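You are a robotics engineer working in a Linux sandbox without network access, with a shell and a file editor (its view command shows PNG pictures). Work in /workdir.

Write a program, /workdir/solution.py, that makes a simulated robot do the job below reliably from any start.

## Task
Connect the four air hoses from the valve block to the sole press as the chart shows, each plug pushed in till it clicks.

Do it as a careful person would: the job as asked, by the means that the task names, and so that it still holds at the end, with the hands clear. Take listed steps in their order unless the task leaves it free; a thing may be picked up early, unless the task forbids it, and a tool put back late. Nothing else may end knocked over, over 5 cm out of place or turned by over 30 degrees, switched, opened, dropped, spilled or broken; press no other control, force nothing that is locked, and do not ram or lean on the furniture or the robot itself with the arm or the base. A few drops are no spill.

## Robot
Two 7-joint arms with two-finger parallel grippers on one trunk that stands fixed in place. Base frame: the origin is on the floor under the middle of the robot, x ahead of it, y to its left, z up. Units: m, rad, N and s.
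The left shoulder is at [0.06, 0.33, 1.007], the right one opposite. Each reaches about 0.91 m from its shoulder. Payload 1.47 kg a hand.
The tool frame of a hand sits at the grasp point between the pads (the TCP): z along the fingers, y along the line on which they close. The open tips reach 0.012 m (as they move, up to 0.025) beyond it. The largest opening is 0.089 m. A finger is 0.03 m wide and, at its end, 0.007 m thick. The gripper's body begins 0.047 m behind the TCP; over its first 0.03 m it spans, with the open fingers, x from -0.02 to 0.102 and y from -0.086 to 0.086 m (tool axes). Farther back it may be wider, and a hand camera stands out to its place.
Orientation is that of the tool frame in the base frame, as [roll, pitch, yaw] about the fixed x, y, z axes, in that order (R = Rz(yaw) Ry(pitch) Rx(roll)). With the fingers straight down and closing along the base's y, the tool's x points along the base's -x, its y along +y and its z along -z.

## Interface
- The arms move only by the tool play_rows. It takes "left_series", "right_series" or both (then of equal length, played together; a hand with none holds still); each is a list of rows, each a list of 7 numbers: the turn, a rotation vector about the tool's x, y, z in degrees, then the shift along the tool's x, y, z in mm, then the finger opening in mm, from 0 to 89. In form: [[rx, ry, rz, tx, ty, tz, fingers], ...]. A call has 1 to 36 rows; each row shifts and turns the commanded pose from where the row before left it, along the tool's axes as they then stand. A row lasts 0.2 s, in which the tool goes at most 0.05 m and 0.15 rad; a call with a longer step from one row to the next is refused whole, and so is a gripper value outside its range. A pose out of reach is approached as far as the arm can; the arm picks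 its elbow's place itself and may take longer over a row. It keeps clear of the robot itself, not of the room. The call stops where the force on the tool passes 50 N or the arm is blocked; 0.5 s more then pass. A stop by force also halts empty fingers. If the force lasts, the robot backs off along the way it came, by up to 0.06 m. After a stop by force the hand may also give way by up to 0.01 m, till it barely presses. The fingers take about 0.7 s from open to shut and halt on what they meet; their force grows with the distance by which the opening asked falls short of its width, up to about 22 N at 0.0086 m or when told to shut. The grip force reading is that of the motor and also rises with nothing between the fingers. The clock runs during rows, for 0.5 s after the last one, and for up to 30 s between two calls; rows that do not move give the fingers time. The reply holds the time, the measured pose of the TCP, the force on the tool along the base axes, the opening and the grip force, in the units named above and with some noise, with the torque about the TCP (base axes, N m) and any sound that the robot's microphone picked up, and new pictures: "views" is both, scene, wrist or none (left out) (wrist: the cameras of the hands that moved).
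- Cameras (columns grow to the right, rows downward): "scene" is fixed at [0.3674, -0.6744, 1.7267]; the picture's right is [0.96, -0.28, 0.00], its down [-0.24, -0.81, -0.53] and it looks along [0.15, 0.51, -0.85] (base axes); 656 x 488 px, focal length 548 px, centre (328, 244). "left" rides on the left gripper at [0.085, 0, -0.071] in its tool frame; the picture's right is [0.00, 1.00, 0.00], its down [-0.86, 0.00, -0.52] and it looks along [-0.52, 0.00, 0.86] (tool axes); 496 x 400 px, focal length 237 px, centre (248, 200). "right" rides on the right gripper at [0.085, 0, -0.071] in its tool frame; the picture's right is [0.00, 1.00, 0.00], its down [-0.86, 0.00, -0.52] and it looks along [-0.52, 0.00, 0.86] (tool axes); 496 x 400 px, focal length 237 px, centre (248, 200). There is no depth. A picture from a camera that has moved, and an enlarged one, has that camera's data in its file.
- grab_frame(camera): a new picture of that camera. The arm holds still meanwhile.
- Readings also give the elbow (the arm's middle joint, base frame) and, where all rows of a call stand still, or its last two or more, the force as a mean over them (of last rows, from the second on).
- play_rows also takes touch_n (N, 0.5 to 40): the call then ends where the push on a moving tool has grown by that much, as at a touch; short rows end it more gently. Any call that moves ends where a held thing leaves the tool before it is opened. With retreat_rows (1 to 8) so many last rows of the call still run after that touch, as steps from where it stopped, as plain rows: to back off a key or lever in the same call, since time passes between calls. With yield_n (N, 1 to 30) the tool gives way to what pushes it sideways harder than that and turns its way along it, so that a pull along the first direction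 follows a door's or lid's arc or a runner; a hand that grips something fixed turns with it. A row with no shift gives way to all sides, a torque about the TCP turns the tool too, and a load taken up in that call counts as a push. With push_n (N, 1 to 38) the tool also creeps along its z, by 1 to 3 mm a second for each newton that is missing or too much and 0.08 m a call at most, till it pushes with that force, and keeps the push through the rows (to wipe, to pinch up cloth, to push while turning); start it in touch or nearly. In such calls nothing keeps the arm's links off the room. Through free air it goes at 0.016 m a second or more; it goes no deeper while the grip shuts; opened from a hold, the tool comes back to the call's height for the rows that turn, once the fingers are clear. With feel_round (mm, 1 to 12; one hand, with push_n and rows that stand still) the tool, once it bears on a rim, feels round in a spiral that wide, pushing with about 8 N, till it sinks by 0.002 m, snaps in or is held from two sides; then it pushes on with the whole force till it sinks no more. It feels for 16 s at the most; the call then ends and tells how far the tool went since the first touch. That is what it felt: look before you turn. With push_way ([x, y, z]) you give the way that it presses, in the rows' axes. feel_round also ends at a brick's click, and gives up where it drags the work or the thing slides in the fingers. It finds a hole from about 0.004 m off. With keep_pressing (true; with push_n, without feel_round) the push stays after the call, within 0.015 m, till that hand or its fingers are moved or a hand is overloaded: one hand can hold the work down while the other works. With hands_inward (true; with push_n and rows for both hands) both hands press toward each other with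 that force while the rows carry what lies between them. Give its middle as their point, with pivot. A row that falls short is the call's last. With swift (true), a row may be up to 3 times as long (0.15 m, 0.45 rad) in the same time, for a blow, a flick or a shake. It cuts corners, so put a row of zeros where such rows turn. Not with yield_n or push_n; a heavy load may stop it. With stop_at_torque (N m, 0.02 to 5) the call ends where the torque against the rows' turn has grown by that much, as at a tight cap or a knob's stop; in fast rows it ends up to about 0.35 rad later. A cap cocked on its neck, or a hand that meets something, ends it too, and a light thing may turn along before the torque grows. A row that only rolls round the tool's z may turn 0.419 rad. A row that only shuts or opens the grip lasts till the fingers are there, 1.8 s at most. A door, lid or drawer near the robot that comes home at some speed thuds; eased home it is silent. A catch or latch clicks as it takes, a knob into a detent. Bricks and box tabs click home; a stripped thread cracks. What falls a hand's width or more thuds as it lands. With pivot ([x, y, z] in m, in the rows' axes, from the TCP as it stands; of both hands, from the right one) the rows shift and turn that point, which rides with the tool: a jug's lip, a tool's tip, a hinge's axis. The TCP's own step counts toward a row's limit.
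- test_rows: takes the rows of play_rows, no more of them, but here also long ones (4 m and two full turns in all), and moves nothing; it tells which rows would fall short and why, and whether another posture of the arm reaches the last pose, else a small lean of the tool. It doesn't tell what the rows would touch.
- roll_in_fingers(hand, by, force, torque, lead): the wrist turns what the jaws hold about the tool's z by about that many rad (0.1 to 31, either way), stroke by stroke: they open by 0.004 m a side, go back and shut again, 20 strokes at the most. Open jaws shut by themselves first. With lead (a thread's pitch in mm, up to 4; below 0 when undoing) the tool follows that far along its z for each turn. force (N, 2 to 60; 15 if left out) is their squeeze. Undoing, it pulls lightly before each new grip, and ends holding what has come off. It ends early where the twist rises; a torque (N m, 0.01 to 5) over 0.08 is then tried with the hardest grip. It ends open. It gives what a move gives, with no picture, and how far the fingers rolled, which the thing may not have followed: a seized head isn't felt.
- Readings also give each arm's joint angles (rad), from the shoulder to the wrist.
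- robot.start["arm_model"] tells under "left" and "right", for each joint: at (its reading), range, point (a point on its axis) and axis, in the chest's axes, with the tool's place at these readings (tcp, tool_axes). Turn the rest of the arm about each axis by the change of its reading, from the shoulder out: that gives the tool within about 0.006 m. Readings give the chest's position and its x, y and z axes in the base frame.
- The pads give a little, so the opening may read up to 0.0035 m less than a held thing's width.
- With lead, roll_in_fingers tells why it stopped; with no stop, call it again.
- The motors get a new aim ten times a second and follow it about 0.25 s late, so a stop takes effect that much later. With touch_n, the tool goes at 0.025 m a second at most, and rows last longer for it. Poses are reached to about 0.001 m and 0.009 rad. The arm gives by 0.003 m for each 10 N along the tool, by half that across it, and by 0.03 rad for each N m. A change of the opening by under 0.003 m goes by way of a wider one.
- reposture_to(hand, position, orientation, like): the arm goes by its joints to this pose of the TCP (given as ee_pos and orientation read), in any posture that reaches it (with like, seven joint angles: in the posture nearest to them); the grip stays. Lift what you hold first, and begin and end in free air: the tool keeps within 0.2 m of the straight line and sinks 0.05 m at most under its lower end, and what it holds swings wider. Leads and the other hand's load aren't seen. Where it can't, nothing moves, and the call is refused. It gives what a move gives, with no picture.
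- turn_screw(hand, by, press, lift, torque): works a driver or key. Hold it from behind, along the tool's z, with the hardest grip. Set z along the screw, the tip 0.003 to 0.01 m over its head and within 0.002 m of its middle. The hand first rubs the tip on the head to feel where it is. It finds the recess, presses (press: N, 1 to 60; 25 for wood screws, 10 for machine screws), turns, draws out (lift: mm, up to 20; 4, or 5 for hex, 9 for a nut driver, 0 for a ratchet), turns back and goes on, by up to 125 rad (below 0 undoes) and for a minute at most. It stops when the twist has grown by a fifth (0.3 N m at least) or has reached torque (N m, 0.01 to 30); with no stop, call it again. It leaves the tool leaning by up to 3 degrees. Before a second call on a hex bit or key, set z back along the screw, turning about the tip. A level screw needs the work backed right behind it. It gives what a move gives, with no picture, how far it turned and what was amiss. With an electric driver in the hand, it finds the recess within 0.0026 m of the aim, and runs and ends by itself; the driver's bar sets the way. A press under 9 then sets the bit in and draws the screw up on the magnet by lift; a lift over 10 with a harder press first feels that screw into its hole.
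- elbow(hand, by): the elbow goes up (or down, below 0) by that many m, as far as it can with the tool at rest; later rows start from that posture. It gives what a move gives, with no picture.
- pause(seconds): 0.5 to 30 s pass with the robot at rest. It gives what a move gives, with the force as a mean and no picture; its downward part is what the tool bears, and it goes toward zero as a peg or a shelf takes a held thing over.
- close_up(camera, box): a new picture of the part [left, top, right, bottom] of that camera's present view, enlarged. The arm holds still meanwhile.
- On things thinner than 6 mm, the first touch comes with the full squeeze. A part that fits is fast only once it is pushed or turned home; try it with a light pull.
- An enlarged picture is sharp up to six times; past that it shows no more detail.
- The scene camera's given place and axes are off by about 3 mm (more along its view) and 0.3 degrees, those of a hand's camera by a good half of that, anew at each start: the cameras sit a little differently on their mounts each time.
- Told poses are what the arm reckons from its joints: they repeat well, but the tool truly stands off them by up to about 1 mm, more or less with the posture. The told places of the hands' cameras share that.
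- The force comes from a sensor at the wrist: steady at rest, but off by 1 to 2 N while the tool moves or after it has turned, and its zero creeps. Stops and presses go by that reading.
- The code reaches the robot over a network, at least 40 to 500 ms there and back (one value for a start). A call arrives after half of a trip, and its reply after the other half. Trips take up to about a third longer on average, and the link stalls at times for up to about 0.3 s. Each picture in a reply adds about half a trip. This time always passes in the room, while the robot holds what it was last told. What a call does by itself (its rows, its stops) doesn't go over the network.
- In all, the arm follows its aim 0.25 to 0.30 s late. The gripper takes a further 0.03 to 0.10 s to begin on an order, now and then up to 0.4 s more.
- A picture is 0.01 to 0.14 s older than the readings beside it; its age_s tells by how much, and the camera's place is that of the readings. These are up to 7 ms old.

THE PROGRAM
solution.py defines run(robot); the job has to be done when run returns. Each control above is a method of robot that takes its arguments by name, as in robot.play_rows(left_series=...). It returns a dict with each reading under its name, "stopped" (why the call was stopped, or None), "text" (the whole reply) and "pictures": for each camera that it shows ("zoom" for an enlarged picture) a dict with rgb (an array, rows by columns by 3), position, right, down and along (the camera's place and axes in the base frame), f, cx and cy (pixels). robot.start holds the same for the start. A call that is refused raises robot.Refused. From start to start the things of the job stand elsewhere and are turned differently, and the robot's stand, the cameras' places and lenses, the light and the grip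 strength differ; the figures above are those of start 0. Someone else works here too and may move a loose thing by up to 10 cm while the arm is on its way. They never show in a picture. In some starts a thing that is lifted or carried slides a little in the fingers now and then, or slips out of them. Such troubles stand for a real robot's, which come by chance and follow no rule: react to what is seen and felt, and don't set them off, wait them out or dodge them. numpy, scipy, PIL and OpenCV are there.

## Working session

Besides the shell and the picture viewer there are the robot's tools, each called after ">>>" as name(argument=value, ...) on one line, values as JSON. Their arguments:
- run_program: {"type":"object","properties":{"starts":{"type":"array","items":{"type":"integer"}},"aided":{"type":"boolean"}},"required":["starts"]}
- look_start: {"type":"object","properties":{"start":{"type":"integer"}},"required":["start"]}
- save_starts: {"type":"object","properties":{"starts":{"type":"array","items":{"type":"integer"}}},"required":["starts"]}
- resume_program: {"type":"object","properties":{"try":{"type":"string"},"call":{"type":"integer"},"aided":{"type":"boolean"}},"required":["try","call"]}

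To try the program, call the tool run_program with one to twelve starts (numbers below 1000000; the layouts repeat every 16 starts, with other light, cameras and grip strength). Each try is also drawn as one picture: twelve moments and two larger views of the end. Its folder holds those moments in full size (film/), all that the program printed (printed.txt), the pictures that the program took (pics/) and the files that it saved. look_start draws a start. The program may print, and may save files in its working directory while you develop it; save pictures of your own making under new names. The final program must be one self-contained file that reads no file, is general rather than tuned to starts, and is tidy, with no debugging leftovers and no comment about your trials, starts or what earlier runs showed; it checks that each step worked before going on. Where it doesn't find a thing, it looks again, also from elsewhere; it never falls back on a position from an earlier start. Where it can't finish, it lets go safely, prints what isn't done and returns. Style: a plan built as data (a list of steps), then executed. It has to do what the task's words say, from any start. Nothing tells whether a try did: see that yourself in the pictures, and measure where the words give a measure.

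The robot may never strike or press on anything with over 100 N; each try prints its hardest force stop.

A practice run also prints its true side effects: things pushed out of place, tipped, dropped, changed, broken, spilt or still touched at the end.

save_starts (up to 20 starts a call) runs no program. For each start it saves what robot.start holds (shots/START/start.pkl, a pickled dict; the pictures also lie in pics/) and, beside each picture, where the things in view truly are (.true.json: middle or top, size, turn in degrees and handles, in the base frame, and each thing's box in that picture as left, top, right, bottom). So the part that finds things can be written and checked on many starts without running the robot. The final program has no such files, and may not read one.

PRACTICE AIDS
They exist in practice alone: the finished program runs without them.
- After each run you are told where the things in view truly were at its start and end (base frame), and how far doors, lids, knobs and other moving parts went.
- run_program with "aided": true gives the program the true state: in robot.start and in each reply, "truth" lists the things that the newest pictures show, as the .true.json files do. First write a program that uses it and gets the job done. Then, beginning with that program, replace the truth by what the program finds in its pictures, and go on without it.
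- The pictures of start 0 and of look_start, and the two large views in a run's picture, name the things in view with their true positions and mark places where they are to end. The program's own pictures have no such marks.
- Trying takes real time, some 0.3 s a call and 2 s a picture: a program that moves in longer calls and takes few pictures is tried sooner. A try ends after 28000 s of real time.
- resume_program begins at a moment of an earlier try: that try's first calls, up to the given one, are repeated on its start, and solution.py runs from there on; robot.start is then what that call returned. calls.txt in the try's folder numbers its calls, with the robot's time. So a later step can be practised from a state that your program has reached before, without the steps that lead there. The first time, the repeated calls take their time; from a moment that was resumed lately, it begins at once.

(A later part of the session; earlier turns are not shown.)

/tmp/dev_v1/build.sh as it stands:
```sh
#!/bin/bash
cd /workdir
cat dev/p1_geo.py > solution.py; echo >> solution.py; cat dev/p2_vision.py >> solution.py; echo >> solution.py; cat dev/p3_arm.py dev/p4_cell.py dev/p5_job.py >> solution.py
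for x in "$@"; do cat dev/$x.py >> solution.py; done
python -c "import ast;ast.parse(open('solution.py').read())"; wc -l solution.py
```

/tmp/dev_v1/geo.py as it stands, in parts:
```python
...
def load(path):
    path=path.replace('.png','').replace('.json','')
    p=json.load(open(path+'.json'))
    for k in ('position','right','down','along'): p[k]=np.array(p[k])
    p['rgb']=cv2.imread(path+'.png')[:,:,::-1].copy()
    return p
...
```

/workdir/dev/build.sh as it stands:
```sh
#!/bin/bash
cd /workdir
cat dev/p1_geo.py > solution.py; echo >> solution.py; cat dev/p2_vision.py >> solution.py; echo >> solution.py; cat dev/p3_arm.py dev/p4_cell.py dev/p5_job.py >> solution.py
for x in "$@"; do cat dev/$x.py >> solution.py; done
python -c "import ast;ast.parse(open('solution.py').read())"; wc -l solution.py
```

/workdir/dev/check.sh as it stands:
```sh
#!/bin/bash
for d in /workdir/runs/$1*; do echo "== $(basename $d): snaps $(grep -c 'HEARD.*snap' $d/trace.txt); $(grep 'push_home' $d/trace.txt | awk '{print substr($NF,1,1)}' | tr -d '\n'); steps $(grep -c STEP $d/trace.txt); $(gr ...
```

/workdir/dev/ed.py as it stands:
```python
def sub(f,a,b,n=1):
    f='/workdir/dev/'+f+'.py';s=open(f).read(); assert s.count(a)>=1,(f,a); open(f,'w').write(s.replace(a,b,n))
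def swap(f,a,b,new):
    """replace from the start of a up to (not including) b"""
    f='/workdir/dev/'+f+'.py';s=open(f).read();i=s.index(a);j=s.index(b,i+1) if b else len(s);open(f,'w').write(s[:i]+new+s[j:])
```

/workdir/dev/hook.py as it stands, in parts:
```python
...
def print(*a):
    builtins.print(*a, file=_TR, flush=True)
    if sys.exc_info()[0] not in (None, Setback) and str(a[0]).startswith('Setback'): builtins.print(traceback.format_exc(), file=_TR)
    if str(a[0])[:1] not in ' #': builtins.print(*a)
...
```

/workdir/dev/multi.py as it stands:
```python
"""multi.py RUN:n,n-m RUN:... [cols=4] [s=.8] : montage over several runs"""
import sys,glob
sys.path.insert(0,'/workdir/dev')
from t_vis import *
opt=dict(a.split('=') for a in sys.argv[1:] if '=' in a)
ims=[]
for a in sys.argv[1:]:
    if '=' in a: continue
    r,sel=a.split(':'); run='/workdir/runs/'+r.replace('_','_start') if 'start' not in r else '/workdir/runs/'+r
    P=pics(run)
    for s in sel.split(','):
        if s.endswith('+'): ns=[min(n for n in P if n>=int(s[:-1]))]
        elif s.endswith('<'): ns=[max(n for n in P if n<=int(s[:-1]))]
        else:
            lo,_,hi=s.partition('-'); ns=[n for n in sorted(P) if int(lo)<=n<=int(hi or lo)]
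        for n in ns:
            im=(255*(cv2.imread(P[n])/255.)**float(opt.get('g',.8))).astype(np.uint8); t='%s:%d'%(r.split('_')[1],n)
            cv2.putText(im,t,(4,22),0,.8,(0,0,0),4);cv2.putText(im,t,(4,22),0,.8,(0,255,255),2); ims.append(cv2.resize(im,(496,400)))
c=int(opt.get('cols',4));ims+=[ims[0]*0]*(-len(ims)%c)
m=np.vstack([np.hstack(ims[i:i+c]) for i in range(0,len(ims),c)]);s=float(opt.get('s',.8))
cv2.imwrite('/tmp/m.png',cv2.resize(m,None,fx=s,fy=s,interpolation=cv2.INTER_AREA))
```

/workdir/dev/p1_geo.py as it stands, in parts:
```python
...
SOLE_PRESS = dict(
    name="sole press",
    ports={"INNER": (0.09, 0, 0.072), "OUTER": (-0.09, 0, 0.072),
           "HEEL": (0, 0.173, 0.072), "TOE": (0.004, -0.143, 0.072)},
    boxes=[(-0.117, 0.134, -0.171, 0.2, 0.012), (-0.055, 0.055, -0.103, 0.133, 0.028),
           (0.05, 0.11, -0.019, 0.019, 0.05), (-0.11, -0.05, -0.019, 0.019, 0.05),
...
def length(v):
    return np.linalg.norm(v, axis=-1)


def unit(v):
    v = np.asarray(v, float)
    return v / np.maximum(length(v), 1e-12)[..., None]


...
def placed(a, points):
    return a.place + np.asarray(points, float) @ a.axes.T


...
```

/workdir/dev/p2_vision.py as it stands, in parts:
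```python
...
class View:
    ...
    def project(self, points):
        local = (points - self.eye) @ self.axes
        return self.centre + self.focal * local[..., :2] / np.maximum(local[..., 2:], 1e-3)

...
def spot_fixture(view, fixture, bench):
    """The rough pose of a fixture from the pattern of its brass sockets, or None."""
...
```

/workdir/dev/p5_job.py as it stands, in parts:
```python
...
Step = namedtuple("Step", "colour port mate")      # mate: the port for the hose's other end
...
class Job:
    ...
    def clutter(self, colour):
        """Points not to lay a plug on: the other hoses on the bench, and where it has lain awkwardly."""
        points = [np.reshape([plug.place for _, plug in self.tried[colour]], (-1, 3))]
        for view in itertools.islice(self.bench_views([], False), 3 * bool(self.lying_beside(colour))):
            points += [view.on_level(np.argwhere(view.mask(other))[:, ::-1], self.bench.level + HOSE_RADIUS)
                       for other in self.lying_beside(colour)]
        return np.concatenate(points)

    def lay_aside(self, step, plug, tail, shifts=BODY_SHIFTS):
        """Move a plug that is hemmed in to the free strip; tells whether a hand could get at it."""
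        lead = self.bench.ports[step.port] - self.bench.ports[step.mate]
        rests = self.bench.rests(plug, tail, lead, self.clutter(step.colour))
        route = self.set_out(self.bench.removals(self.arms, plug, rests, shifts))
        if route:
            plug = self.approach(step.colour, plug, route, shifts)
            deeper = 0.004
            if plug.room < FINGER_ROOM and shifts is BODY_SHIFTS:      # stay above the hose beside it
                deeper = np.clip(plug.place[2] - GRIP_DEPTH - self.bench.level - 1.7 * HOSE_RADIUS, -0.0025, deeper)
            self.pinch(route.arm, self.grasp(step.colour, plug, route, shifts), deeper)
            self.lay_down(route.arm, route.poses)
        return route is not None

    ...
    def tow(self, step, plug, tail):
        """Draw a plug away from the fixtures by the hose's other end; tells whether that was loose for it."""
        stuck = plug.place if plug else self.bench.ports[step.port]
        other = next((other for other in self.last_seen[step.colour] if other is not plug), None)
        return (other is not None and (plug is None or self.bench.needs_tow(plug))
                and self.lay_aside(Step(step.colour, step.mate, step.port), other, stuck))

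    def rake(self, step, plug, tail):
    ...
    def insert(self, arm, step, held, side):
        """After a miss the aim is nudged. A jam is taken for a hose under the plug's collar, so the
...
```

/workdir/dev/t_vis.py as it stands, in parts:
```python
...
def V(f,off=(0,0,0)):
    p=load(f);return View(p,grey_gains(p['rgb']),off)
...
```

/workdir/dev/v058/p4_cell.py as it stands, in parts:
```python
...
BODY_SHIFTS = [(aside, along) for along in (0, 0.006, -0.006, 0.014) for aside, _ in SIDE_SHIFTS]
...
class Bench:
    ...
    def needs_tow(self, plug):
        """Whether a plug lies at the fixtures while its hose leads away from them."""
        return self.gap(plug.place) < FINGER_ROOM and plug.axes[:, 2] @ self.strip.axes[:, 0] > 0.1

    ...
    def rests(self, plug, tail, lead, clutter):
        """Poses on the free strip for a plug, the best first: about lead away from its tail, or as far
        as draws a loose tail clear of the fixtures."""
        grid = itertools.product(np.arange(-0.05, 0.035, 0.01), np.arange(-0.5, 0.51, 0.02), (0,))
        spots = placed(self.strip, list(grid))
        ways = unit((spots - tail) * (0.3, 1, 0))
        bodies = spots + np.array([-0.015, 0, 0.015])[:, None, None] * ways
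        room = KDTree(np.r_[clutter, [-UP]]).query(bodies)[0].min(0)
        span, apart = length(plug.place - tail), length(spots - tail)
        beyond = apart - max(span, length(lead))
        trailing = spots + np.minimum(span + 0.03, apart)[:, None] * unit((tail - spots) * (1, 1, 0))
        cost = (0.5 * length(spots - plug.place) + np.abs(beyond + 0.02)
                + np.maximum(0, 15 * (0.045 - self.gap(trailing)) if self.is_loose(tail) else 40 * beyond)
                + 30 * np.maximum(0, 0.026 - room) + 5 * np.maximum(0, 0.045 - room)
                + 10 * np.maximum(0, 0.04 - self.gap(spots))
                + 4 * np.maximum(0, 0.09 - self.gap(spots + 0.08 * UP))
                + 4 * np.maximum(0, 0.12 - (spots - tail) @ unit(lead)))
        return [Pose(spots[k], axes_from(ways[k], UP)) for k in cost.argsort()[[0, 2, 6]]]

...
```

View /workdir/runs/061_start205/film.png

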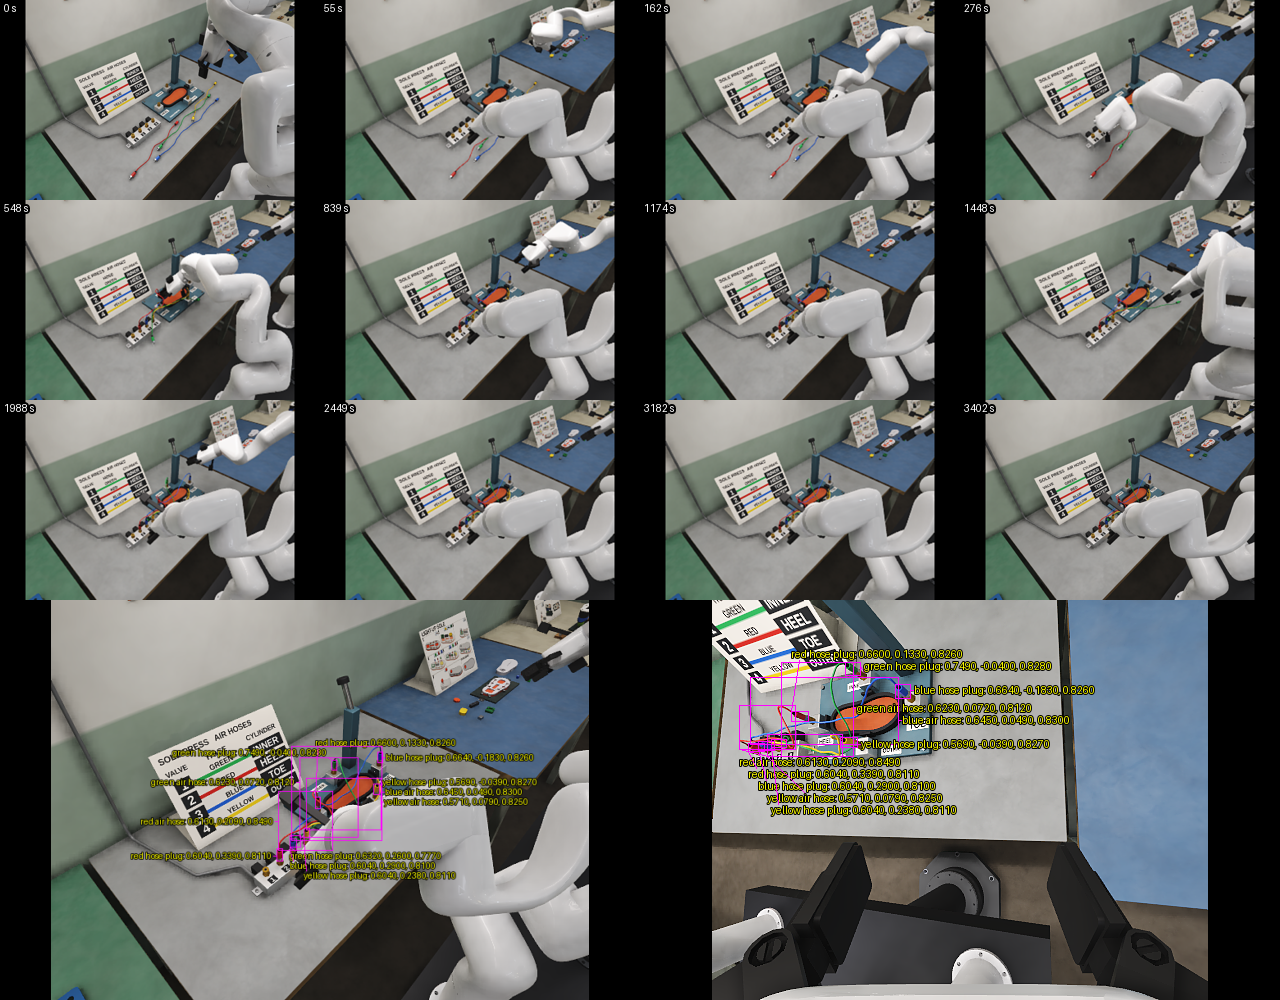

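```bash
cd /workdir; awk '/^#268 /,/^#400 /' runs/061_start205/trace.txt | grep -v supports | cut -c1-230; python dev/multi.py 061_205:296+,300+,306+,325+,333+,372+,374+,376+,907+,909+,911+,1033\< cols=4 s=.85
```

```text
#268 t=596 STEP ('green', 'INNER', '1')
  #271 t=603 measure_plug green -> P([0.5341 0.3179 0.7541] z=[-0.777  0.415 -0.473] room 1.000)
  #275 t=611 measure_plug green -> P([ 0.53   -0.1203  0.7532] z=[-0.167 -0.968 -0.185] room 1.000)
  #276 t=615 find_plugs green -> [P([0.5341 0.3179 0.7541] z=[-0.777  0.415 -0.473] room 1.000), P([ 0.53   -0.1203  0.7532] z=[-0.167 -0.968 -0.185] room 1.000)]
  #276 t=615 best_routes -> []
  #276 t=615 plug_in -> False
  #276 t=615 tow -> False
  #276 t=615 rests -> [P([ 0.4301 -0.1895  0.7474] z=[-0.061 -0.998 -0.   ]), P([ 0.4502 -0.2095  0.7474] z=[-0.048 -0.999 -0.   ]), P([ 0.4201 -0.1695  0.7474] z=[-0.07  -0.998 -0.   ])]
  #276 t=615 removals -> [R(right c0.4 l70 s0), R(left c0.4 l70 s0), R(right c0.7 l70 s0), R(left c0.7 l70 s0)]
  #279 t=622 measure_plug green -> P([ 0.5313 -0.1206  0.7521] z=[-0.159 -0.97  -0.184] room 1.000)
  #281 t=626 measure_plug green -> P([ 0.5309 -0.1211  0.7523] z=[-0.157 -0.967 -0.198] room 1.000)
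   #285 play_rows stopped in row 8 (right hand): the force on the tool changed by as much as was asked; the commanded pose now lies on the row's line, as far along as the tool got  []
   #286 play_rows stopped in row 3 (right hand): the force on the tool changed by as much as was asked; the commanded pose now lies on the row's line, as far along as the tool got  []
   #287 play_rows stopped in row 3 (right hand): the force on the tool changed by as much as was asked; the commanded pose now lies on the row's line, as far along as the tool got  []
   #289 grip right 0 [ 0.5298 -0.1262  0.7843] w 0.0 20.7 q [ 0.47  0.46 -0.02  1.98 -0.16  0.79  2.3 ]
Setback: the right fingers shut on nothing.
   #290 grip right 0.024 [ 0.5298 -0.1262  0.7843] w 0.0241 0.0 q [ 0.47  0.46 -0.02  1.98 -0.16  0.79  2.3 ]
  #295 t=660 find_plugs green -> [P([0.5367 0.3157 0.7477] z=[-0.848  0.53   0.   ] room 1.000), P([ 0.5324 -0.1122  0.7477] z=[-0.105 -0.995  0.   ] room 1.000)]
#295 t=660 STEP ('green', 'INNER', '1')
  #298 t=665 measure_plug green -> P([0.5343 0.3183 0.7537] z=[-0.783  0.411 -0.467] room 1.000)
  #302 t=673 measure_plug green -> P([ 0.5296 -0.1202  0.753 ] z=[-0.173 -0.963 -0.207] room 1.000)
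  #303 t=677 find_plugs green -> [P([0.5343 0.3183 0.7537] z=[-0.783  0.411 -0.467] room 1.000), P([ 0.5296 -0.1202  0.753 ] z=[-0.173 -0.963 -0.207] room 1.000)]
  #303 t=677 rests -> [P([ 0.4201 -0.1895  0.7474] z=[-0.067 -0.998 -0.   ]), P([ 0.4502 -0.2095  0.7474] z=[-0.048 -0.999 -0.   ]), P([ 0.4201 -0.1695  0.7474] z=[-0.07  -0.998 -0.   ])]
  #303 t=677 removals -> [R(right c0.0 l-50 s0), R(right c0.0 l-50 s0), R(right c0.1 l-70 s0), R(right c0.1 l-70 s0)]
  #306 t=685 measure_plug green -> P([ 0.5298 -0.1216  0.7531] z=[-0.163 -0.966 -0.203] room 1.000)
  #308 t=688 measure_plug green -> P([ 0.5301 -0.121   0.7525] z=[-0.166 -0.971 -0.175] room 1.000)
   #313 play_rows stopped in row 12 (right hand): the force on the tool changed by as much as was asked; the commanded pose now lies on the row's line, as far along as the tool got  []
   #314 play_rows stopped in row 3 (right hand): the force on the tool changed by as much as was asked; the commanded pose now lies on the row's line, as far along as the tool got  []
   #315 play_rows stopped in row 3 (right hand): the force on the tool changed by as much as was asked; the commanded pose now lies on the row's line, as far along as the tool got  []
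   #317 grip right 0 [ 0.5349 -0.0955  0.7848] w 0.0031 28.2 q [ 0.04  0.84 -0.05  1.83 -1.78 -0.92  0.61]
   #319 play_rows stopped in row 25 (right hand): the force on the tool changed by as much as was asked; the commanded pose now lies on the row's line, as far along as the tool got  []
  #319 t=721 lay_down -> None
  #319 t=721 lay_aside -> True
   #320 grip right 0.024 [ 0.4218 -0.1593  0.769 ] w 0.0245 0.1 q [-0.02  0.6  -0.1   2.26 -1.88 -0.81  0.39]
  #331 t=742 find_plugs green -> [P([ 0.4158 -0.17    0.7477] z=[-0.559 -0.829  0.   ] room 1.000)]
#331 t=742 STEP ('green', '1', 'INNER')
  #338 t=742 find_plugs green -> [P([ 0.4157 -0.1701  0.7477] z=[-0.559 -0.829  0.   ] room 1.000)]
  #345 t=742 find_plugs green -> [P([ 0.4157 -0.1701  0.7477] z=[-0.559 -0.829  0.   ] room 1.000)]
#345 t=742 STEP ('green', '1', 'INNER')
  #348 t=765 measure_plug green -> P([ 0.4123 -0.1737  0.7487] z=[-0.587 -0.809  0.029] room 1.000)
  #371 t=819 find_plugs green -> [P([ 0.4123 -0.1737  0.7487] z=[-0.587 -0.809  0.029] room 1.000)]
  #378 t=835 rests -> [P([ 0.4601 -0.0095  0.7474] z=[ 0.087  0.996 -0.   ]), P([ 0.4501 -0.0095  0.7474] z=[ 0.069  0.998 -0.   ]), P([ 0.4701 -0.0295  0.7474] z=[ 0.119  0.993 -0.   ])]
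  #378 t=835 removals -> [R(right c-0.5 l40 s0), R(right c-0.5 l40 s0), R(right c-0.4 l50 s0), R(right c-0.4 l50 s0)]
   #387 grip right 0 [ 0.517  -0.0366  0.8023] w 0.0031 28.1 q [ 0.46  0.36  0.03  2.25  2.06  0.49 -2.52]
  #389 t=879 lay_down -> None
  #389 t=879 draw_out -> True
   #390 grip right 0.024 [ 0.4604 -0.0156  0.7676] w 0.0245 1.3 q [ 0.4   0.43  0.06  2.27  1.69  0.7  -2.56]
  #400 t=898 find_plugs green -> [P([ 0.4172 -0.1756  0.7477] z=[-0.309 -0.951  0.   ] room 1.000)]
#400 t=898 STEP ('green', '1', 'INNER')
```

View /tmp/m.png

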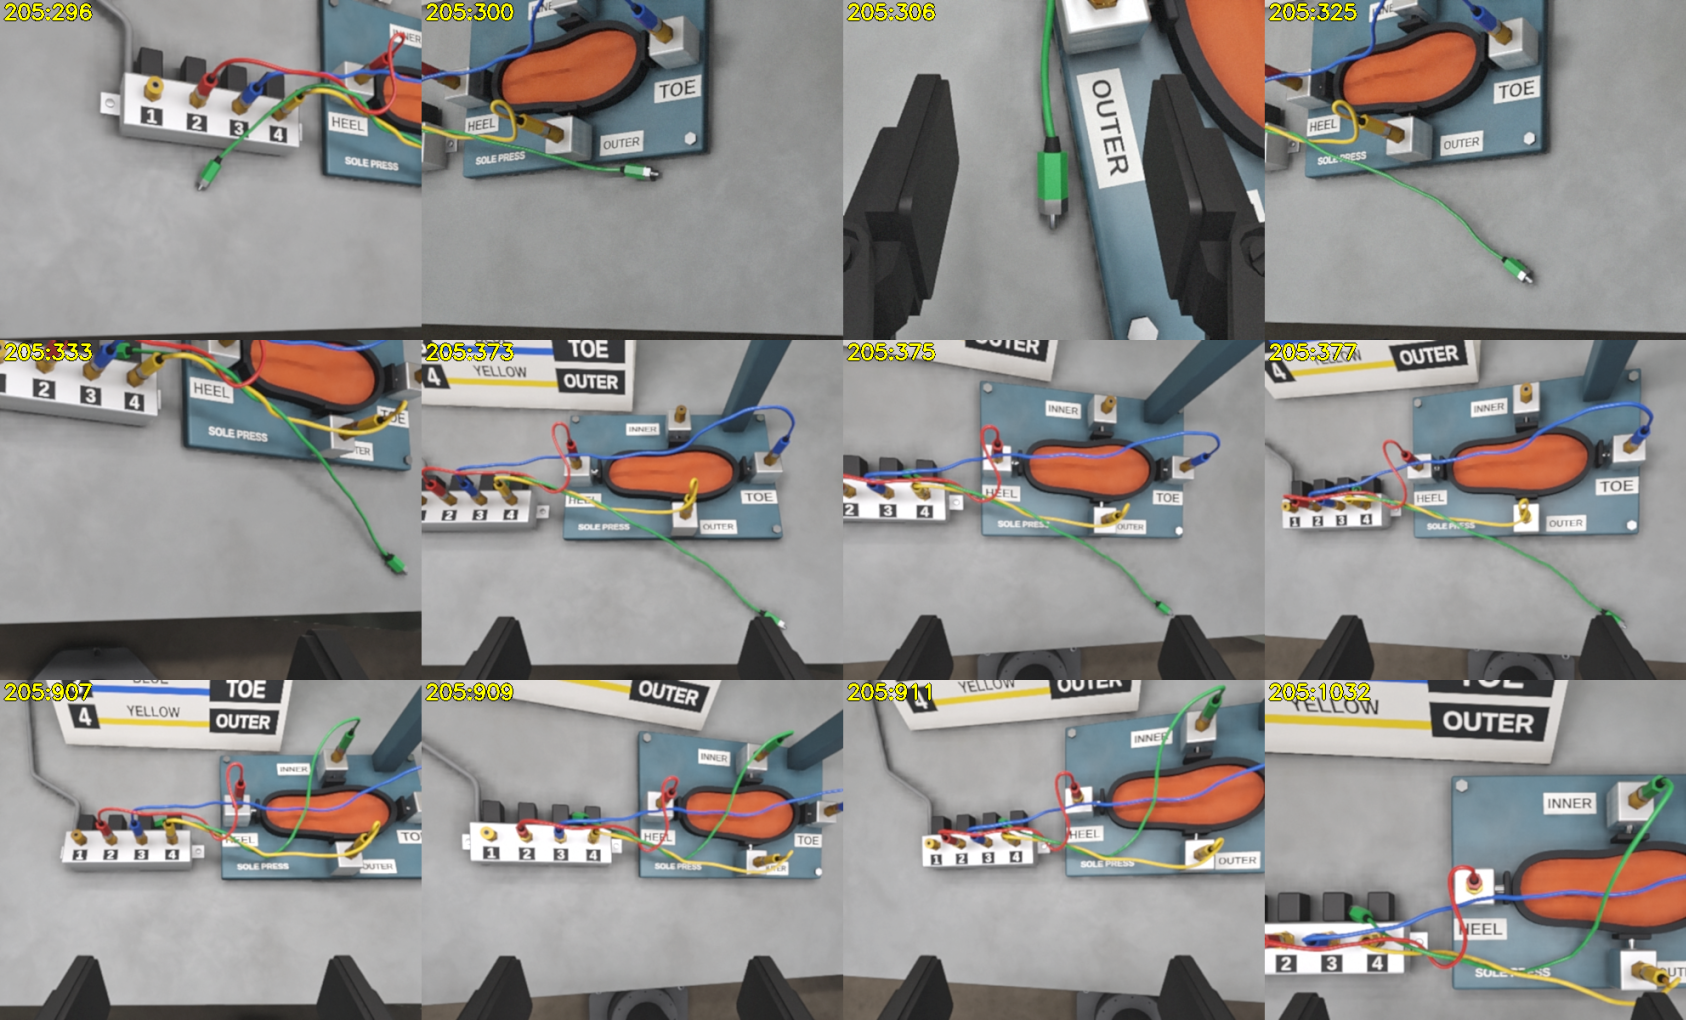

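```bash
cd /workdir; cat > dev/fin.sh <<'E'
#!/bin/bash
# fin.sh RUN: the trace from the last snap on, in short
n=$(grep -n "HEARD snap" /workdir/runs/$1/trace.txt | tail -1 | cut -d: -f1)
tail -n +${n:-1} /workdir/runs/$1/trace.txt | grep -v "aim-pose\|REFUSED" | cut -c1-150 | awk '/collar_gap/{printf "%s %s%s  ", ($1!=p?"\n"$1:""), substr($4,1,1), $6; p=$1; next}{print "\n"$0}' | grep -v "^$" | tail -n +5
E
for r in 211 204 207; do bash dev/fin.sh 061_start$r; done; python - <<'E'
import glob
from PIL import Image
fs=sorted(glob.glob('/workdir/runs/061_start211/pics/*.png'))[-4:]+sorted(glob.glob('/workdir/runs/061_start204/pics/*.png'))[-4:-3]+sorted(glob.glob('/workdir/runs/061_start207/pics/*.png'))[-1:]
ims=[Image.open(f) for f in fs]; w,h=ims[0].size
M=Image.new('RGB',(3*w,2*h))
for i,im in enumerate(ims): M.paste(im,(i%3*w,i//3*h))
M.save('/tmp/m.png')
E
```

```text
   #423 grip left 0.024 [ 0.7792 -0.0435  0.835 ] w 0.0239 0.1 q [ 0.7   1.1  -0.26  0.99 -0.56  0.58 -1.93]
#431 g-0.0000   r-0.0003   b0.0006   y0.0007  
#436 g-0.0003   r-0.0002   b0.0000   y-0.0001  
#442 g-0.0002   y0.0015   r0.0000   b0.0005  
#447 g-0.0003   y0.0020   r-0.0001   b0.0003  
#452 g0.0004   y0.0023   r-0.0001   b-0.0004  
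#457 g-0.0002   y0.0010   r-0.0001   b0.0002  
  #457 t=789 inspect -> None
  #458 t=794 returns -> [R(right c0.1 l45 s190), R(left c0.1 l45 s190), R(left c0.1 l45 s200), R(right c0.1 l45 s180)]
   #460 play_rows stopped in row 14 (right hand): the force on the tool changed by as much as was asked; the commanded pose now lies on the row's line
Setback: something is in the way of the right hand.
#468 g0.0001   r-0.0003   b0.0006   y0.0005  
#474 g-0.0002   y0.0025   r0.0000   b0.0004  
#479 g-0.0002   ynan   r-0.0002   b0.0005  
#484 g0.0002   y0.0042   r-0.0003   b-0.0005  
#489 g-0.0004   y0.0042   r-0.0001   b0.0003  
  #489 t=854 inspect -> None
  #490 t=858 returns -> [R(right c0.1 l45 s190), R(left c0.1 l45 s190), R(left c0.1 l45 s200), R(right c0.1 l45 s180)]
   #492 play_rows stopped in row 14 (right hand): the force on the tool changed by as much as was asked; the commanded pose now lies on the row's line
Setback: something is in the way of the right hand.
#500 g0.0001   r-0.0005   b0.0006   y0.0006  
#506 g-0.0002   y0.0012   r0.0001   b0.0004  
  #506 t=906 inspect -> None
All four hoses are connected.
calls 507 clock 910.8 real 946
   #421 grip left 0.024 [0.5865 0.3493 0.8201] w 0.0241 0.0 q [-0.18  0.27  0.1   2.29  1.71  0.38  0.91]
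#429 g-0.0005   r-0.0004   b0.0000   y0.0001  
#435 g0.0006   y0.0004   r0.0002   b-0.0000  
  #435 t=784 inspect -> None
All four hoses are connected.
calls 436 clock 789.4 real 790
   #368 grip right 0.024 [ 0.7284 -0.1968  0.8361] w 0.0236 0.0 q [-0.19  0.7   0.57  1.89  0.85 -0.26  1.99]
   #369 play_rows stopped in row 7 (right hand): the force on the tool changed by as much as was asked; the commanded pose now lies on the row's line,
#378 g-0.0004   r-0.0005   b0.0001   y-0.0004  
#384 g-0.0003   y-0.0001   r-0.0003   b0.0009  
#389 g-0.0001   y0.0003   r-0.0005   bnan  
#394 g0.0002   y-0.0000   r-0.0007   b0.0001  
  #394 t=714 inspect -> None
All four hoses are connected.
calls 395 clock 717.3 real 678
```

View /tmp/m.png

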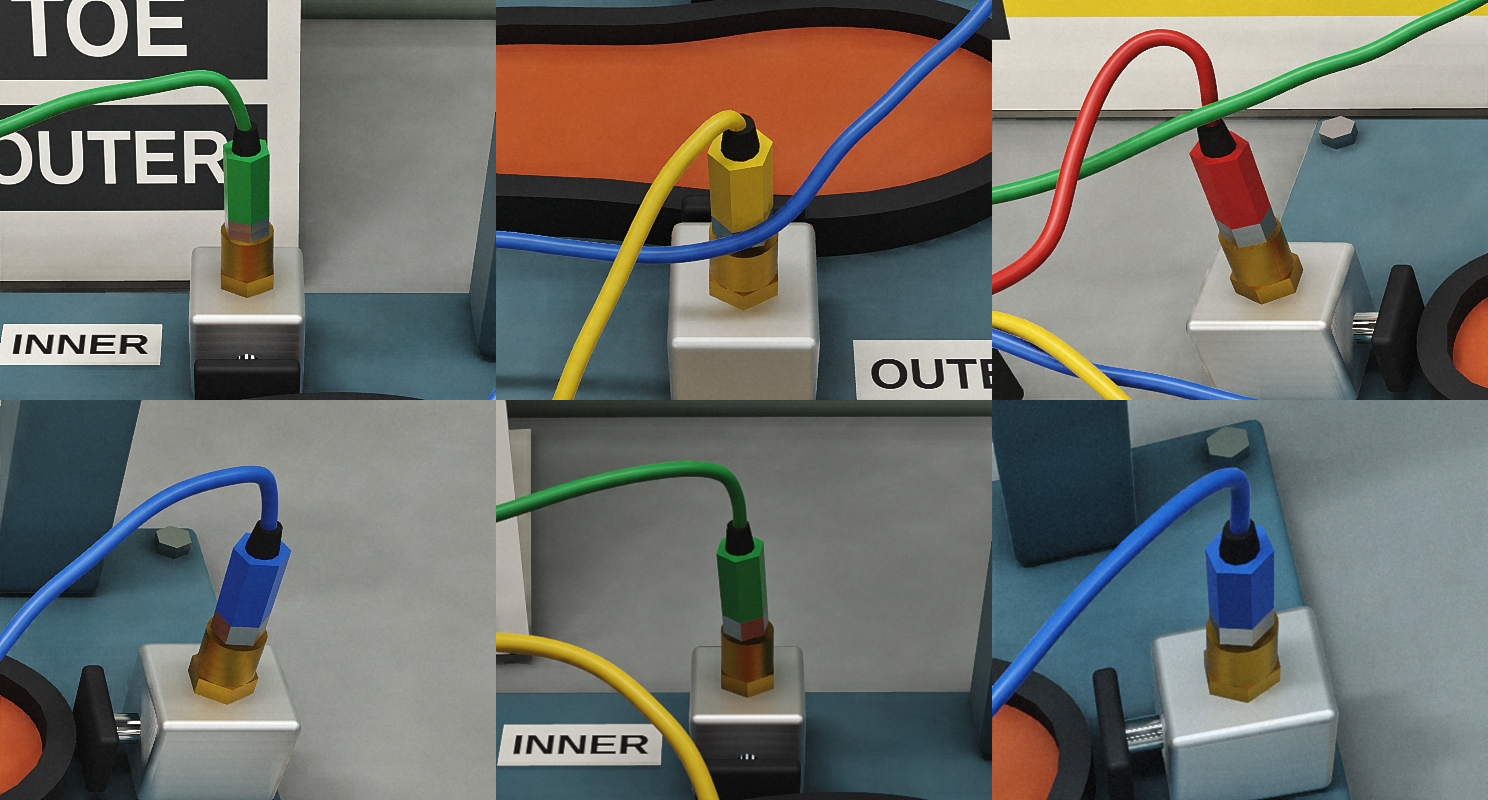

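>>> save_starts(starts=[205,211])

```text
shots/205: start.pkl, pics/000_scene.true.json, pics/000_right.true.json, pics/000_left.true.json
shots/211: start.pkl, pics/000_scene.true.json, pics/000_right.true.json, pics/000_left.true.json
```

```bash
cd /workdir; python - <<'E'
import sys; sys.path.insert(0,'dev')
from ed import *
sub('p5_job','''    def lay_aside(self, step, plug, tail, shifts=BODY_SHIFTS):
        """Move a plug that is hemmed in to the free strip; tells whether a hand could get at it."""
        lead = self.bench.ports[step.port] - self.bench.ports[step.mate]
        rests = self.bench.rests(plug, tail, lead, self.clutter(step.colour))
''','''    def lay_aside(self, step, plug, tail, shifts=BODY_SHIFTS, apart=0):
        """Move a plug that is hemmed in to the free strip, at least so far apart from its tail;
        tells whether a hand could get at it."""
        lead = self.bench.ports[step.port] - self.bench.ports[step.mate]
        rests = self.bench.rests(plug, tail, max(length(lead), apart) * unit(lead), self.clutter(step.colour))
''')
sub('p5_job','''        return (other is not None and (plug is None or self.bench.needs_tow(plug))
                and self.lay_aside(Step(step.colour, step.mate, step.port), other, stuck))
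''','''        if not other or plug and not self.bench.needs_tow(plug):
            return False
        apart = length(other.place - stuck) + (0.06 if plug else 0.18)
        return self.lay_aside(Step(step.colour, step.mate, step.port), other, stuck, apart=apart)
''')
sub('p4_cell','np.arange(-0.5, 0.51, 0.02)','np.arange(-0.54, 0.51, 0.02)')
E
python - <<'E'
import sys; sys.path.insert(0,'/workdir/dev')
import os; os.chdir('/workdir')
from t_vis import *
import json
ims=[]
for n in (205,10,0,5):
    v=V(f'shots/{n}/pics/000_scene'); T=json.load(open(f'shots/{n}/pics/000_scene.true.json'))
    pr=None
    for c in ('right','left','scene'):
        pr=pr or spot_fixture(V(f'shots/{n}/pics/000_{c}'),SOLE_PRESS,.74)
    if not pr: print(n,'no press'); continue
    im=np.clip(v.rgb[:,:,::-1],0,255).astype(np.uint8).copy()
    for x in (-.24,-.16):
        for y in (-.37,-.33,.67):
            u=v.project(placed(pr,(x,y,0))); cv2.circle(im,tuple(map(int,u)),3,(255,0,255),-1)
    ims.append(im); print(n,pr.place)
cv2.imwrite('/tmp/m.png',np.hstack(ims[:3]))
E
python dev/mkres.py 061_start205 345 1,INNER 9; bash dev/build.sh hook res
```

```text
205 [ 0.6692 -0.0379  0.74  ]
10 [ 0.7147 -0.2404  0.74  ]
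0 [ 0.7117 -0.1897  0.74  ]
5 [ 0.6128 -0.0385  0.74  ]
1857 solution.py
```

View /tmp/m.png

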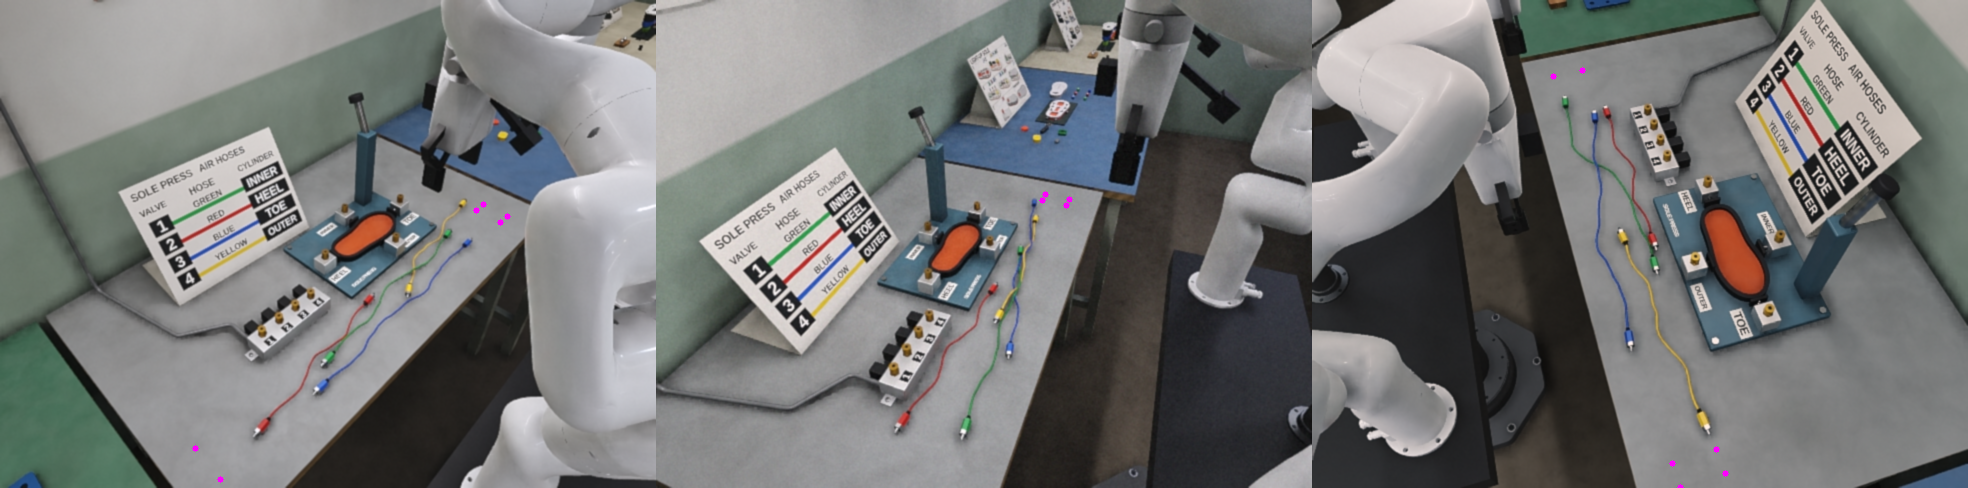

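>>> resume_program(try="061_start205", call=345)

```text
start 205: the program ran to its end; ended at 1857 s after 473 calls; force stops 0; side effects: none; picture: runs/063_start205/film.png
truly, at the start (base frame, m): green air hose middle [0.49, 0.058, 0.744]; green hose plug middle [0.47, 0.323, 0.747], turned -27.0 degrees; green hose plug middle [0.508, -0.207, 0.747], turned 125.0 degrees; red air hose middle [0.485, 0.326, 0.743]; red hose plug middle [0.457, 0.522, 0.747], turned -135.0 degrees; red hose plug middle [0.514, 0.13, 0.747], turned -124.0 degrees; blue air hose middle [0.441, 0.085, 0.743]; blue hose plug middle [0.434, 0.383, 0.747], turned 174.0 degrees; blue hose plug middle [0.447, -0.213, 0.747], turned 175.0 degrees; yellow air hose middle [0.521, -0.153, 0.743]; yellow hose plug middle [0.46, 0.042, 0.747], turned -126.0 degrees; yellow hose plug middle [0.552, -0.358, 0.747], turned -146.0 degrees
truly, at the end (base frame, m): green air hose middle [0.625, 0.009, 0.823]; green hose plug middle [0.599, 0.185, 0.805], turned 151.0 degrees; green hose plug middle [0.75, -0.04, 0.826], turned -29.0 degrees; red air hose middle [0.618, 0.203, 0.84]; red hose plug middle [0.604, 0.338, 0.812], turned -72.0 degrees; red hose plug middle [0.66, 0.133, 0.826], turned -129.0 degrees; blue air hose middle [0.647, 0.049, 0.832]; blue hose plug middle [0.604, 0.29, 0.81], turned -41.0 degrees; blue hose plug middle [0.664, -0.183, 0.826], turned -144.0 degrees; yellow air hose middle [0.578, 0.08, 0.834]; yellow hose plug middle [0.604, 0.239, 0.812], turned -128.0 degrees; yellow hose plug middle [0.57, -0.039, 0.827], turned -114.0 degrees
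Setback: the green plug doesn't lie as it was seen.
Setback: the fingers have no good hold of the green plug.
left [Step(colour='green', port='1', mate='INNER')]
calls 468 clock 1857.1 real 1110
```

```bash
cd /workdir; grep -v "supports\|aim-pose\|rests\|removals\|collar_gap\|REFUSED" runs/063_start205/trace.txt | sed 's/the force on the tool changed.*/touch/' | cut -c1-170 | head -110
```

```text
  #6 t=0 find_plugs green -> [P([ 0.4156 -0.1696  0.7477] z=[-0.559 -0.829  0.   ] room 1.000)]
#6 t=0 STEP ('green', '1', 'INNER')
  #13 t=0 find_plugs green -> [P([ 0.4155 -0.1695  0.7477] z=[-0.559 -0.829  0.   ] room 1.000)]
  #20 t=0 find_plugs green -> [P([ 0.4156 -0.1696  0.7477] z=[-0.559 -0.829  0.   ] room 1.000)]
#20 t=0 STEP ('green', '1', 'INNER')
  #23 t=782 measure_plug green -> P([ 0.4124 -0.1735  0.7488] z=[-0.586 -0.81   0.027] room 1.000)
  #46 t=833 find_plugs green -> [P([ 0.4124 -0.1735  0.7488] z=[-0.586 -0.81   0.027] room 1.000)]
   #61 grip right 0 [ 0.5175 -0.0362  0.8022] w 0.0031 28.0 q [ 0.46  0.36  0.03  2.25  2.06  0.49 -2.52]
  #63 t=888 lay_down -> None
  #63 t=888 draw_out -> True
   #64 grip right 0.024 [ 0.4596 -0.0145  0.7675] w 0.0241 0.0 q [ 0.4   0.43  0.06  2.27  1.7   0.7  -2.57]
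  #74 t=907 find_plugs green -> [P([ 0.4257 -0.1805  0.7477] z=[-0.438 -0.899  0.   ] room 1.000)]
#74 t=907 STEP ('green', '1', 'INNER')
  #77 t=918 measure_plug green -> P([ 0.4227 -0.1846  0.749 ] z=[-0.494 -0.868  0.044] room 1.000)
  #100 t=971 find_plugs green -> [P([ 0.4227 -0.1846  0.749 ] z=[-0.494 -0.868  0.044] room 1.000)]
  #103 t=980 measure_plug green -> P([ 0.4245 -0.1845  0.7488] z=[-0.488 -0.872  0.026] room 1.000)
  #105 t=983 measure_plug green -> P([ 0.4244 -0.1845  0.748 ] z=[-0.491 -0.871 -0.009] room 1.000)
   #110 play_rows stopped in row 15 (right hand): touch
   #112 grip right 0 [ 0.4241 -0.1855  0.7663] w 0.016 28.1 q [ 0.36  0.16  0.02  2.52 -0.04  0.47  2.5 ]
   #113 play_rows stopped in row 18 (right hand): touch
   #114 play_rows stopped in row 24 (right hand): touch
  #114 t=1013 lay_down -> None
  #114 t=1013 lay_aside -> True
  #114 t=1013 tow -> True
   #115 grip right 0.024 [ 0.4227 -0.3398  0.7726] w 0.0235 0.1 q [ 0.18  0.06 -0.2   2.64 -0.07  0.44  1.8 ]
  #125 t=1033 find_plugs green -> [P([ 0.4308 -0.3001  0.7477] z=[-0.174 -0.985  0.   ] room 1.000)]
#125 t=1033 STEP ('green', '1', 'INNER')
  #128 t=1044 measure_plug green -> P([ 0.4292 -0.3038  0.7479] z=[-0.247 -0.969  0.03 ] room 1.000)
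  #147 t=1087 measure_plug green -> P([0.6184 0.1737 0.7163] z=[ 0.074  0.995 -0.069] room 1.000)
  #148 t=1091 find_plugs green -> [P([ 0.4292 -0.3038  0.7479] z=[-0.247 -0.969  0.03 ] room 1.000), P([0.6184 0.1737 0.7163] z=[ 0.074  0.995 -0.069] room 1.000)]
  #148 t=1091 best_routes -> []
  #148 t=1091 plug_in -> False
  #148 t=1091 tow -> False
  #148 t=1091 lay_aside -> False
  #148 t=1091 lay_aside -> False
   #163 grip left 0 [ 0.4981 -0.0512  0.8073] w 0.0037 27.7 q [ 0.67  0.55  0.04  1.76  0.02  0.82 -1.39]
   #165 play_rows stopped in row 9 (left hand): touch
  #165 t=1146 lay_down -> None
  #165 t=1146 draw_out -> True
   #166 grip left 0.024 [ 0.4632 -0.065   0.8164] w 0.0235 0.0 q [ 0.76  0.48  0.01  1.85  0.02  0.79 -0.85]
  #177 t=1163 find_plugs green -> [P([ 0.4229 -0.2845  0.7477] z=[-0.174 -0.985  0.   ] room 1.000)]
#177 t=1163 STEP ('green', '1', 'INNER')
  #180 t=1174 measure_plug green -> P([ 0.4215 -0.288   0.7482] z=[-0.262 -0.965  0.027] room 1.000)
  #199 t=1216 measure_plug green -> P([0.6156 0.173  0.7305] z=[ 0.079  0.995 -0.057] room 1.000)
  #200 t=1220 find_plugs green -> [P([ 0.4215 -0.288   0.7482] z=[-0.262 -0.965  0.027] room 1.000), P([0.6156 0.173  0.7305] z=[ 0.079  0.995 -0.057] room 1.000)]
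  #200 t=1220 best_routes -> []
  #200 t=1220 plug_in -> False
  #200 t=1220 tow -> False
  #200 t=1220 lay_aside -> False
  #200 t=1220 lay_aside -> False
   #214 grip left 0 [ 0.523  -0.0013  0.8174] w 0.0031 27.7 q [ 0.76  0.48 -0.05  1.9  -0.47  0.74  1.67]
   #216 play_rows stopped in row 7 (left hand): touch
  #216 t=1274 lay_down -> None
  #216 t=1274 draw_out -> True
   #217 grip left 0.024 [ 0.4737 -0.0062  0.8275] w 0.0245 0.0 q [ 0.88  0.55 -0.11  1.69 -0.22  1.15  2.42]
  #228 t=1292 find_plugs green -> [P([ 0.4328 -0.2572  0.7477] z=[ 0.174 -0.985  0.   ] room 1.000)]
#228 t=1292 STEP ('green', '1', 'INNER')
  #231 t=1303 measure_plug green -> P([ 0.4326 -0.2612  0.748 ] z=[ 0.039 -0.999  0.033] room 1.000)
  #250 t=1344 measure_plug green -> P([0.609  0.1733 0.7564] z=[ 0.098  0.995 -0.037] room 1.000)
  #251 t=1348 find_plugs green -> [P([ 0.4326 -0.2612  0.748 ] z=[ 0.039 -0.999  0.033] room 1.000), P([0.609  0.1733 0.7564] z=[ 0.098  0.995 -0.037] room 1.000)]
  #251 t=1348 best_routes -> []
  #251 t=1348 plug_in -> False
  #251 t=1348 tow -> False
  #254 t=1353 measure_plug green -> P([0.5965 0.1778 0.8163] z=[0.122 0.992 0.017] room 1.000)
Setback: the green plug doesn't lie as it was seen.
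  #265 t=1365 find_plugs green -> [P([ 0.4329 -0.2567  0.7477] z=[ 0.174 -0.985  0.   ] room 1.000)]
#265 t=1365 STEP ('green', '1', 'INNER')
  #268 t=1376 measure_plug green -> P([ 0.4327 -0.2609  0.7476] z=[ 0.041 -0.999  0.031] room 1.000)
  #287 t=1418 measure_plug green -> P([0.6092 0.1738 0.7547] z=[ 0.099  0.994 -0.036] room 1.000)
  #288 t=1422 find_plugs green -> [P([ 0.4327 -0.2609  0.7476] z=[ 0.041 -0.999  0.031] room 1.000), P([0.6092 0.1738 0.7547] z=[ 0.099  0.994 -0.036] room 1.000)]
  #288 t=1422 lay_aside -> False
   #303 grip left 0 [0.5326 0.0285 0.8296] w 0.0041 27.9 q [ 0.7   0.4  -0.05  1.98 -0.48  0.68  1.54]
   #305 play_rows stopped in row 5 (left hand): touch
  #305 t=1476 lay_down -> None
  #305 t=1476 draw_out -> True
   #306 grip left 0.024 [0.4801 0.0321 0.8301] w 0.0241 0.1 q [ 0.85  0.48 -0.14  1.8  -0.24  1.09  2.38]
  #317 t=1494 find_plugs green -> [P([ 0.4323 -0.2831  0.7477] z=[-0.309 -0.951  0.   ] room 1.000)]
#317 t=1494 STEP ('green', '1', 'INNER')
  #320 t=1506 measure_plug green -> P([ 0.4303 -0.2866  0.7484] z=[-0.4   -0.916  0.029] room 1.000)
  #339 t=1549 measure_plug green -> P([0.5994 0.1779 0.8186] z=[ 0.101  0.995 -0.008] room 1.000)
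  #340 t=1552 find_plugs green -> [P([ 0.4303 -0.2866  0.7484] z=[-0.4   -0.916  0.029] room 1.000), P([0.5994 0.1779 0.8186] z=[ 0.101  0.995 -0.008] room 1.000)]
  #340 t=1552 best_routes -> [R(left c1.6 l45 s130)]
  #343 t=1561 measure_plug green -> P([0.5977 0.1769 0.8197] z=[ 0.11   0.992 -0.059] room 1.000)
  #345 t=1564 measure_plug green -> P([0.5972 0.1781 0.8164] z=[0.104 0.994 0.03 ] room 1.000)
   #351 grip left 0 [0.5965 0.1739 0.8349] w 0.0031 28.4 q [ 0.62  0.73 -0.08  1.5  -0.67  1.38  2.31]
Setback: the fingers have no good hold of the green plug.
   #352 grip left 0.024 [0.5965 0.174  0.8349] w 0.0245 0.1 q [ 0.62  0.73 -0.08  1.5  -0.67  1.38  2.31]
   #353 play_rows stopped in row 3 (left hand): touch
  #365 t=1598 find_plugs green -> [P([ 0.4323 -0.2853  0.7477] z=[-0.375 -0.927  0.   ] room 1.000)]
#365 t=1598 STEP ('green', '1', 'INNER')
  #368 t=1610 measure_plug green -> P([ 0.43   -0.2887  0.748 ] z=[-0.452 -0.891  0.034] room 1.000)
  #387 t=1653 measure_plug green -> P([0.6012 0.1783 0.8193] z=[ 0.116  0.993 -0.015] room 1.000)
  #388 t=1657 find_plugs green -> [P([ 0.43   -0.2887  0.748 ] z=[-0.452 -0.891  0.034] room 1.000), P([0.6012 0.1783 0.8193] z=[ 0.116  0.993 -0.015] room 1.000)]
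  #388 t=1657 tow -> False
  #391 t=1665 measure_plug green -> P([0.5988 0.1783 0.8179] z=[ 0.14   0.989 -0.037] room 1.000)
  #393 t=1668 measure_plug green -> P([0.5988 0.1766 0.8165] z=[ 0.098  0.995 -0.003] room 1.000)
   #400 grip left 0 [0.599  0.1781 0.8333] w 0.0037 27.8 q [ 0.3   0.46 -0.01  1.83 -0.04  0.87  1.78]
   #401 play_rows stopped in row 3 (left hand): touch
   #402 play_rows stopped in row 21 (left hand): touch
  #402 t=1692 lay_down -> None
  #402 t=1692 lay_aside -> True
   #403 grip left 0.024 [0.5961 0.1795 0.8286] w 0.0235 0.1 q [ 0.3   0.46 -0.02  1.85 -0.03  0.85  1.77]
#406 t=1709 STEP ('green', 'INNER', '1')
  #414 t=1709 find_plugs green -> [P([ 0.4388 -0.2726  0.7477] z=[-0.438 -0.899  0.   ] room 1.000)]
  #414 t=1709 best_routes -> [R(right c5.3 l53 s210), R(right c7.3 l45 s200)]
  #417 t=1724 measure_plug green -> P([ 0.4387 -0.2755  0.748 ] z=[-0.522 -0.853  0.012] room 1.000)
  #419 t=1727 measure_plug green -> P([ 0.4382 -0.2759  0.748 ] z=[-0.522 -0.853  0.011] room 1.000)
   #423 play_rows stopped in row 16 (right hand): touch
   #425 grip right 0 [ 0.4386 -0.2756  0.7703] w 0.016 27.5 q [ 0.45  0.45 -0.1   2.1  -0.38  1.16  2.73]
  #426 t=1740 measure_held -> P([-0.0126 -0.0002  0.0176] z=[ 0.808 -0.001  0.59 ])
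```

```bash
cd /workdir; python dev/multi.py 063_205:147\<,199\<,254\<,339\<,343\<,345\<,391\<,393\< cols=4 s=.9
```

```text
mismatch 223 222
```

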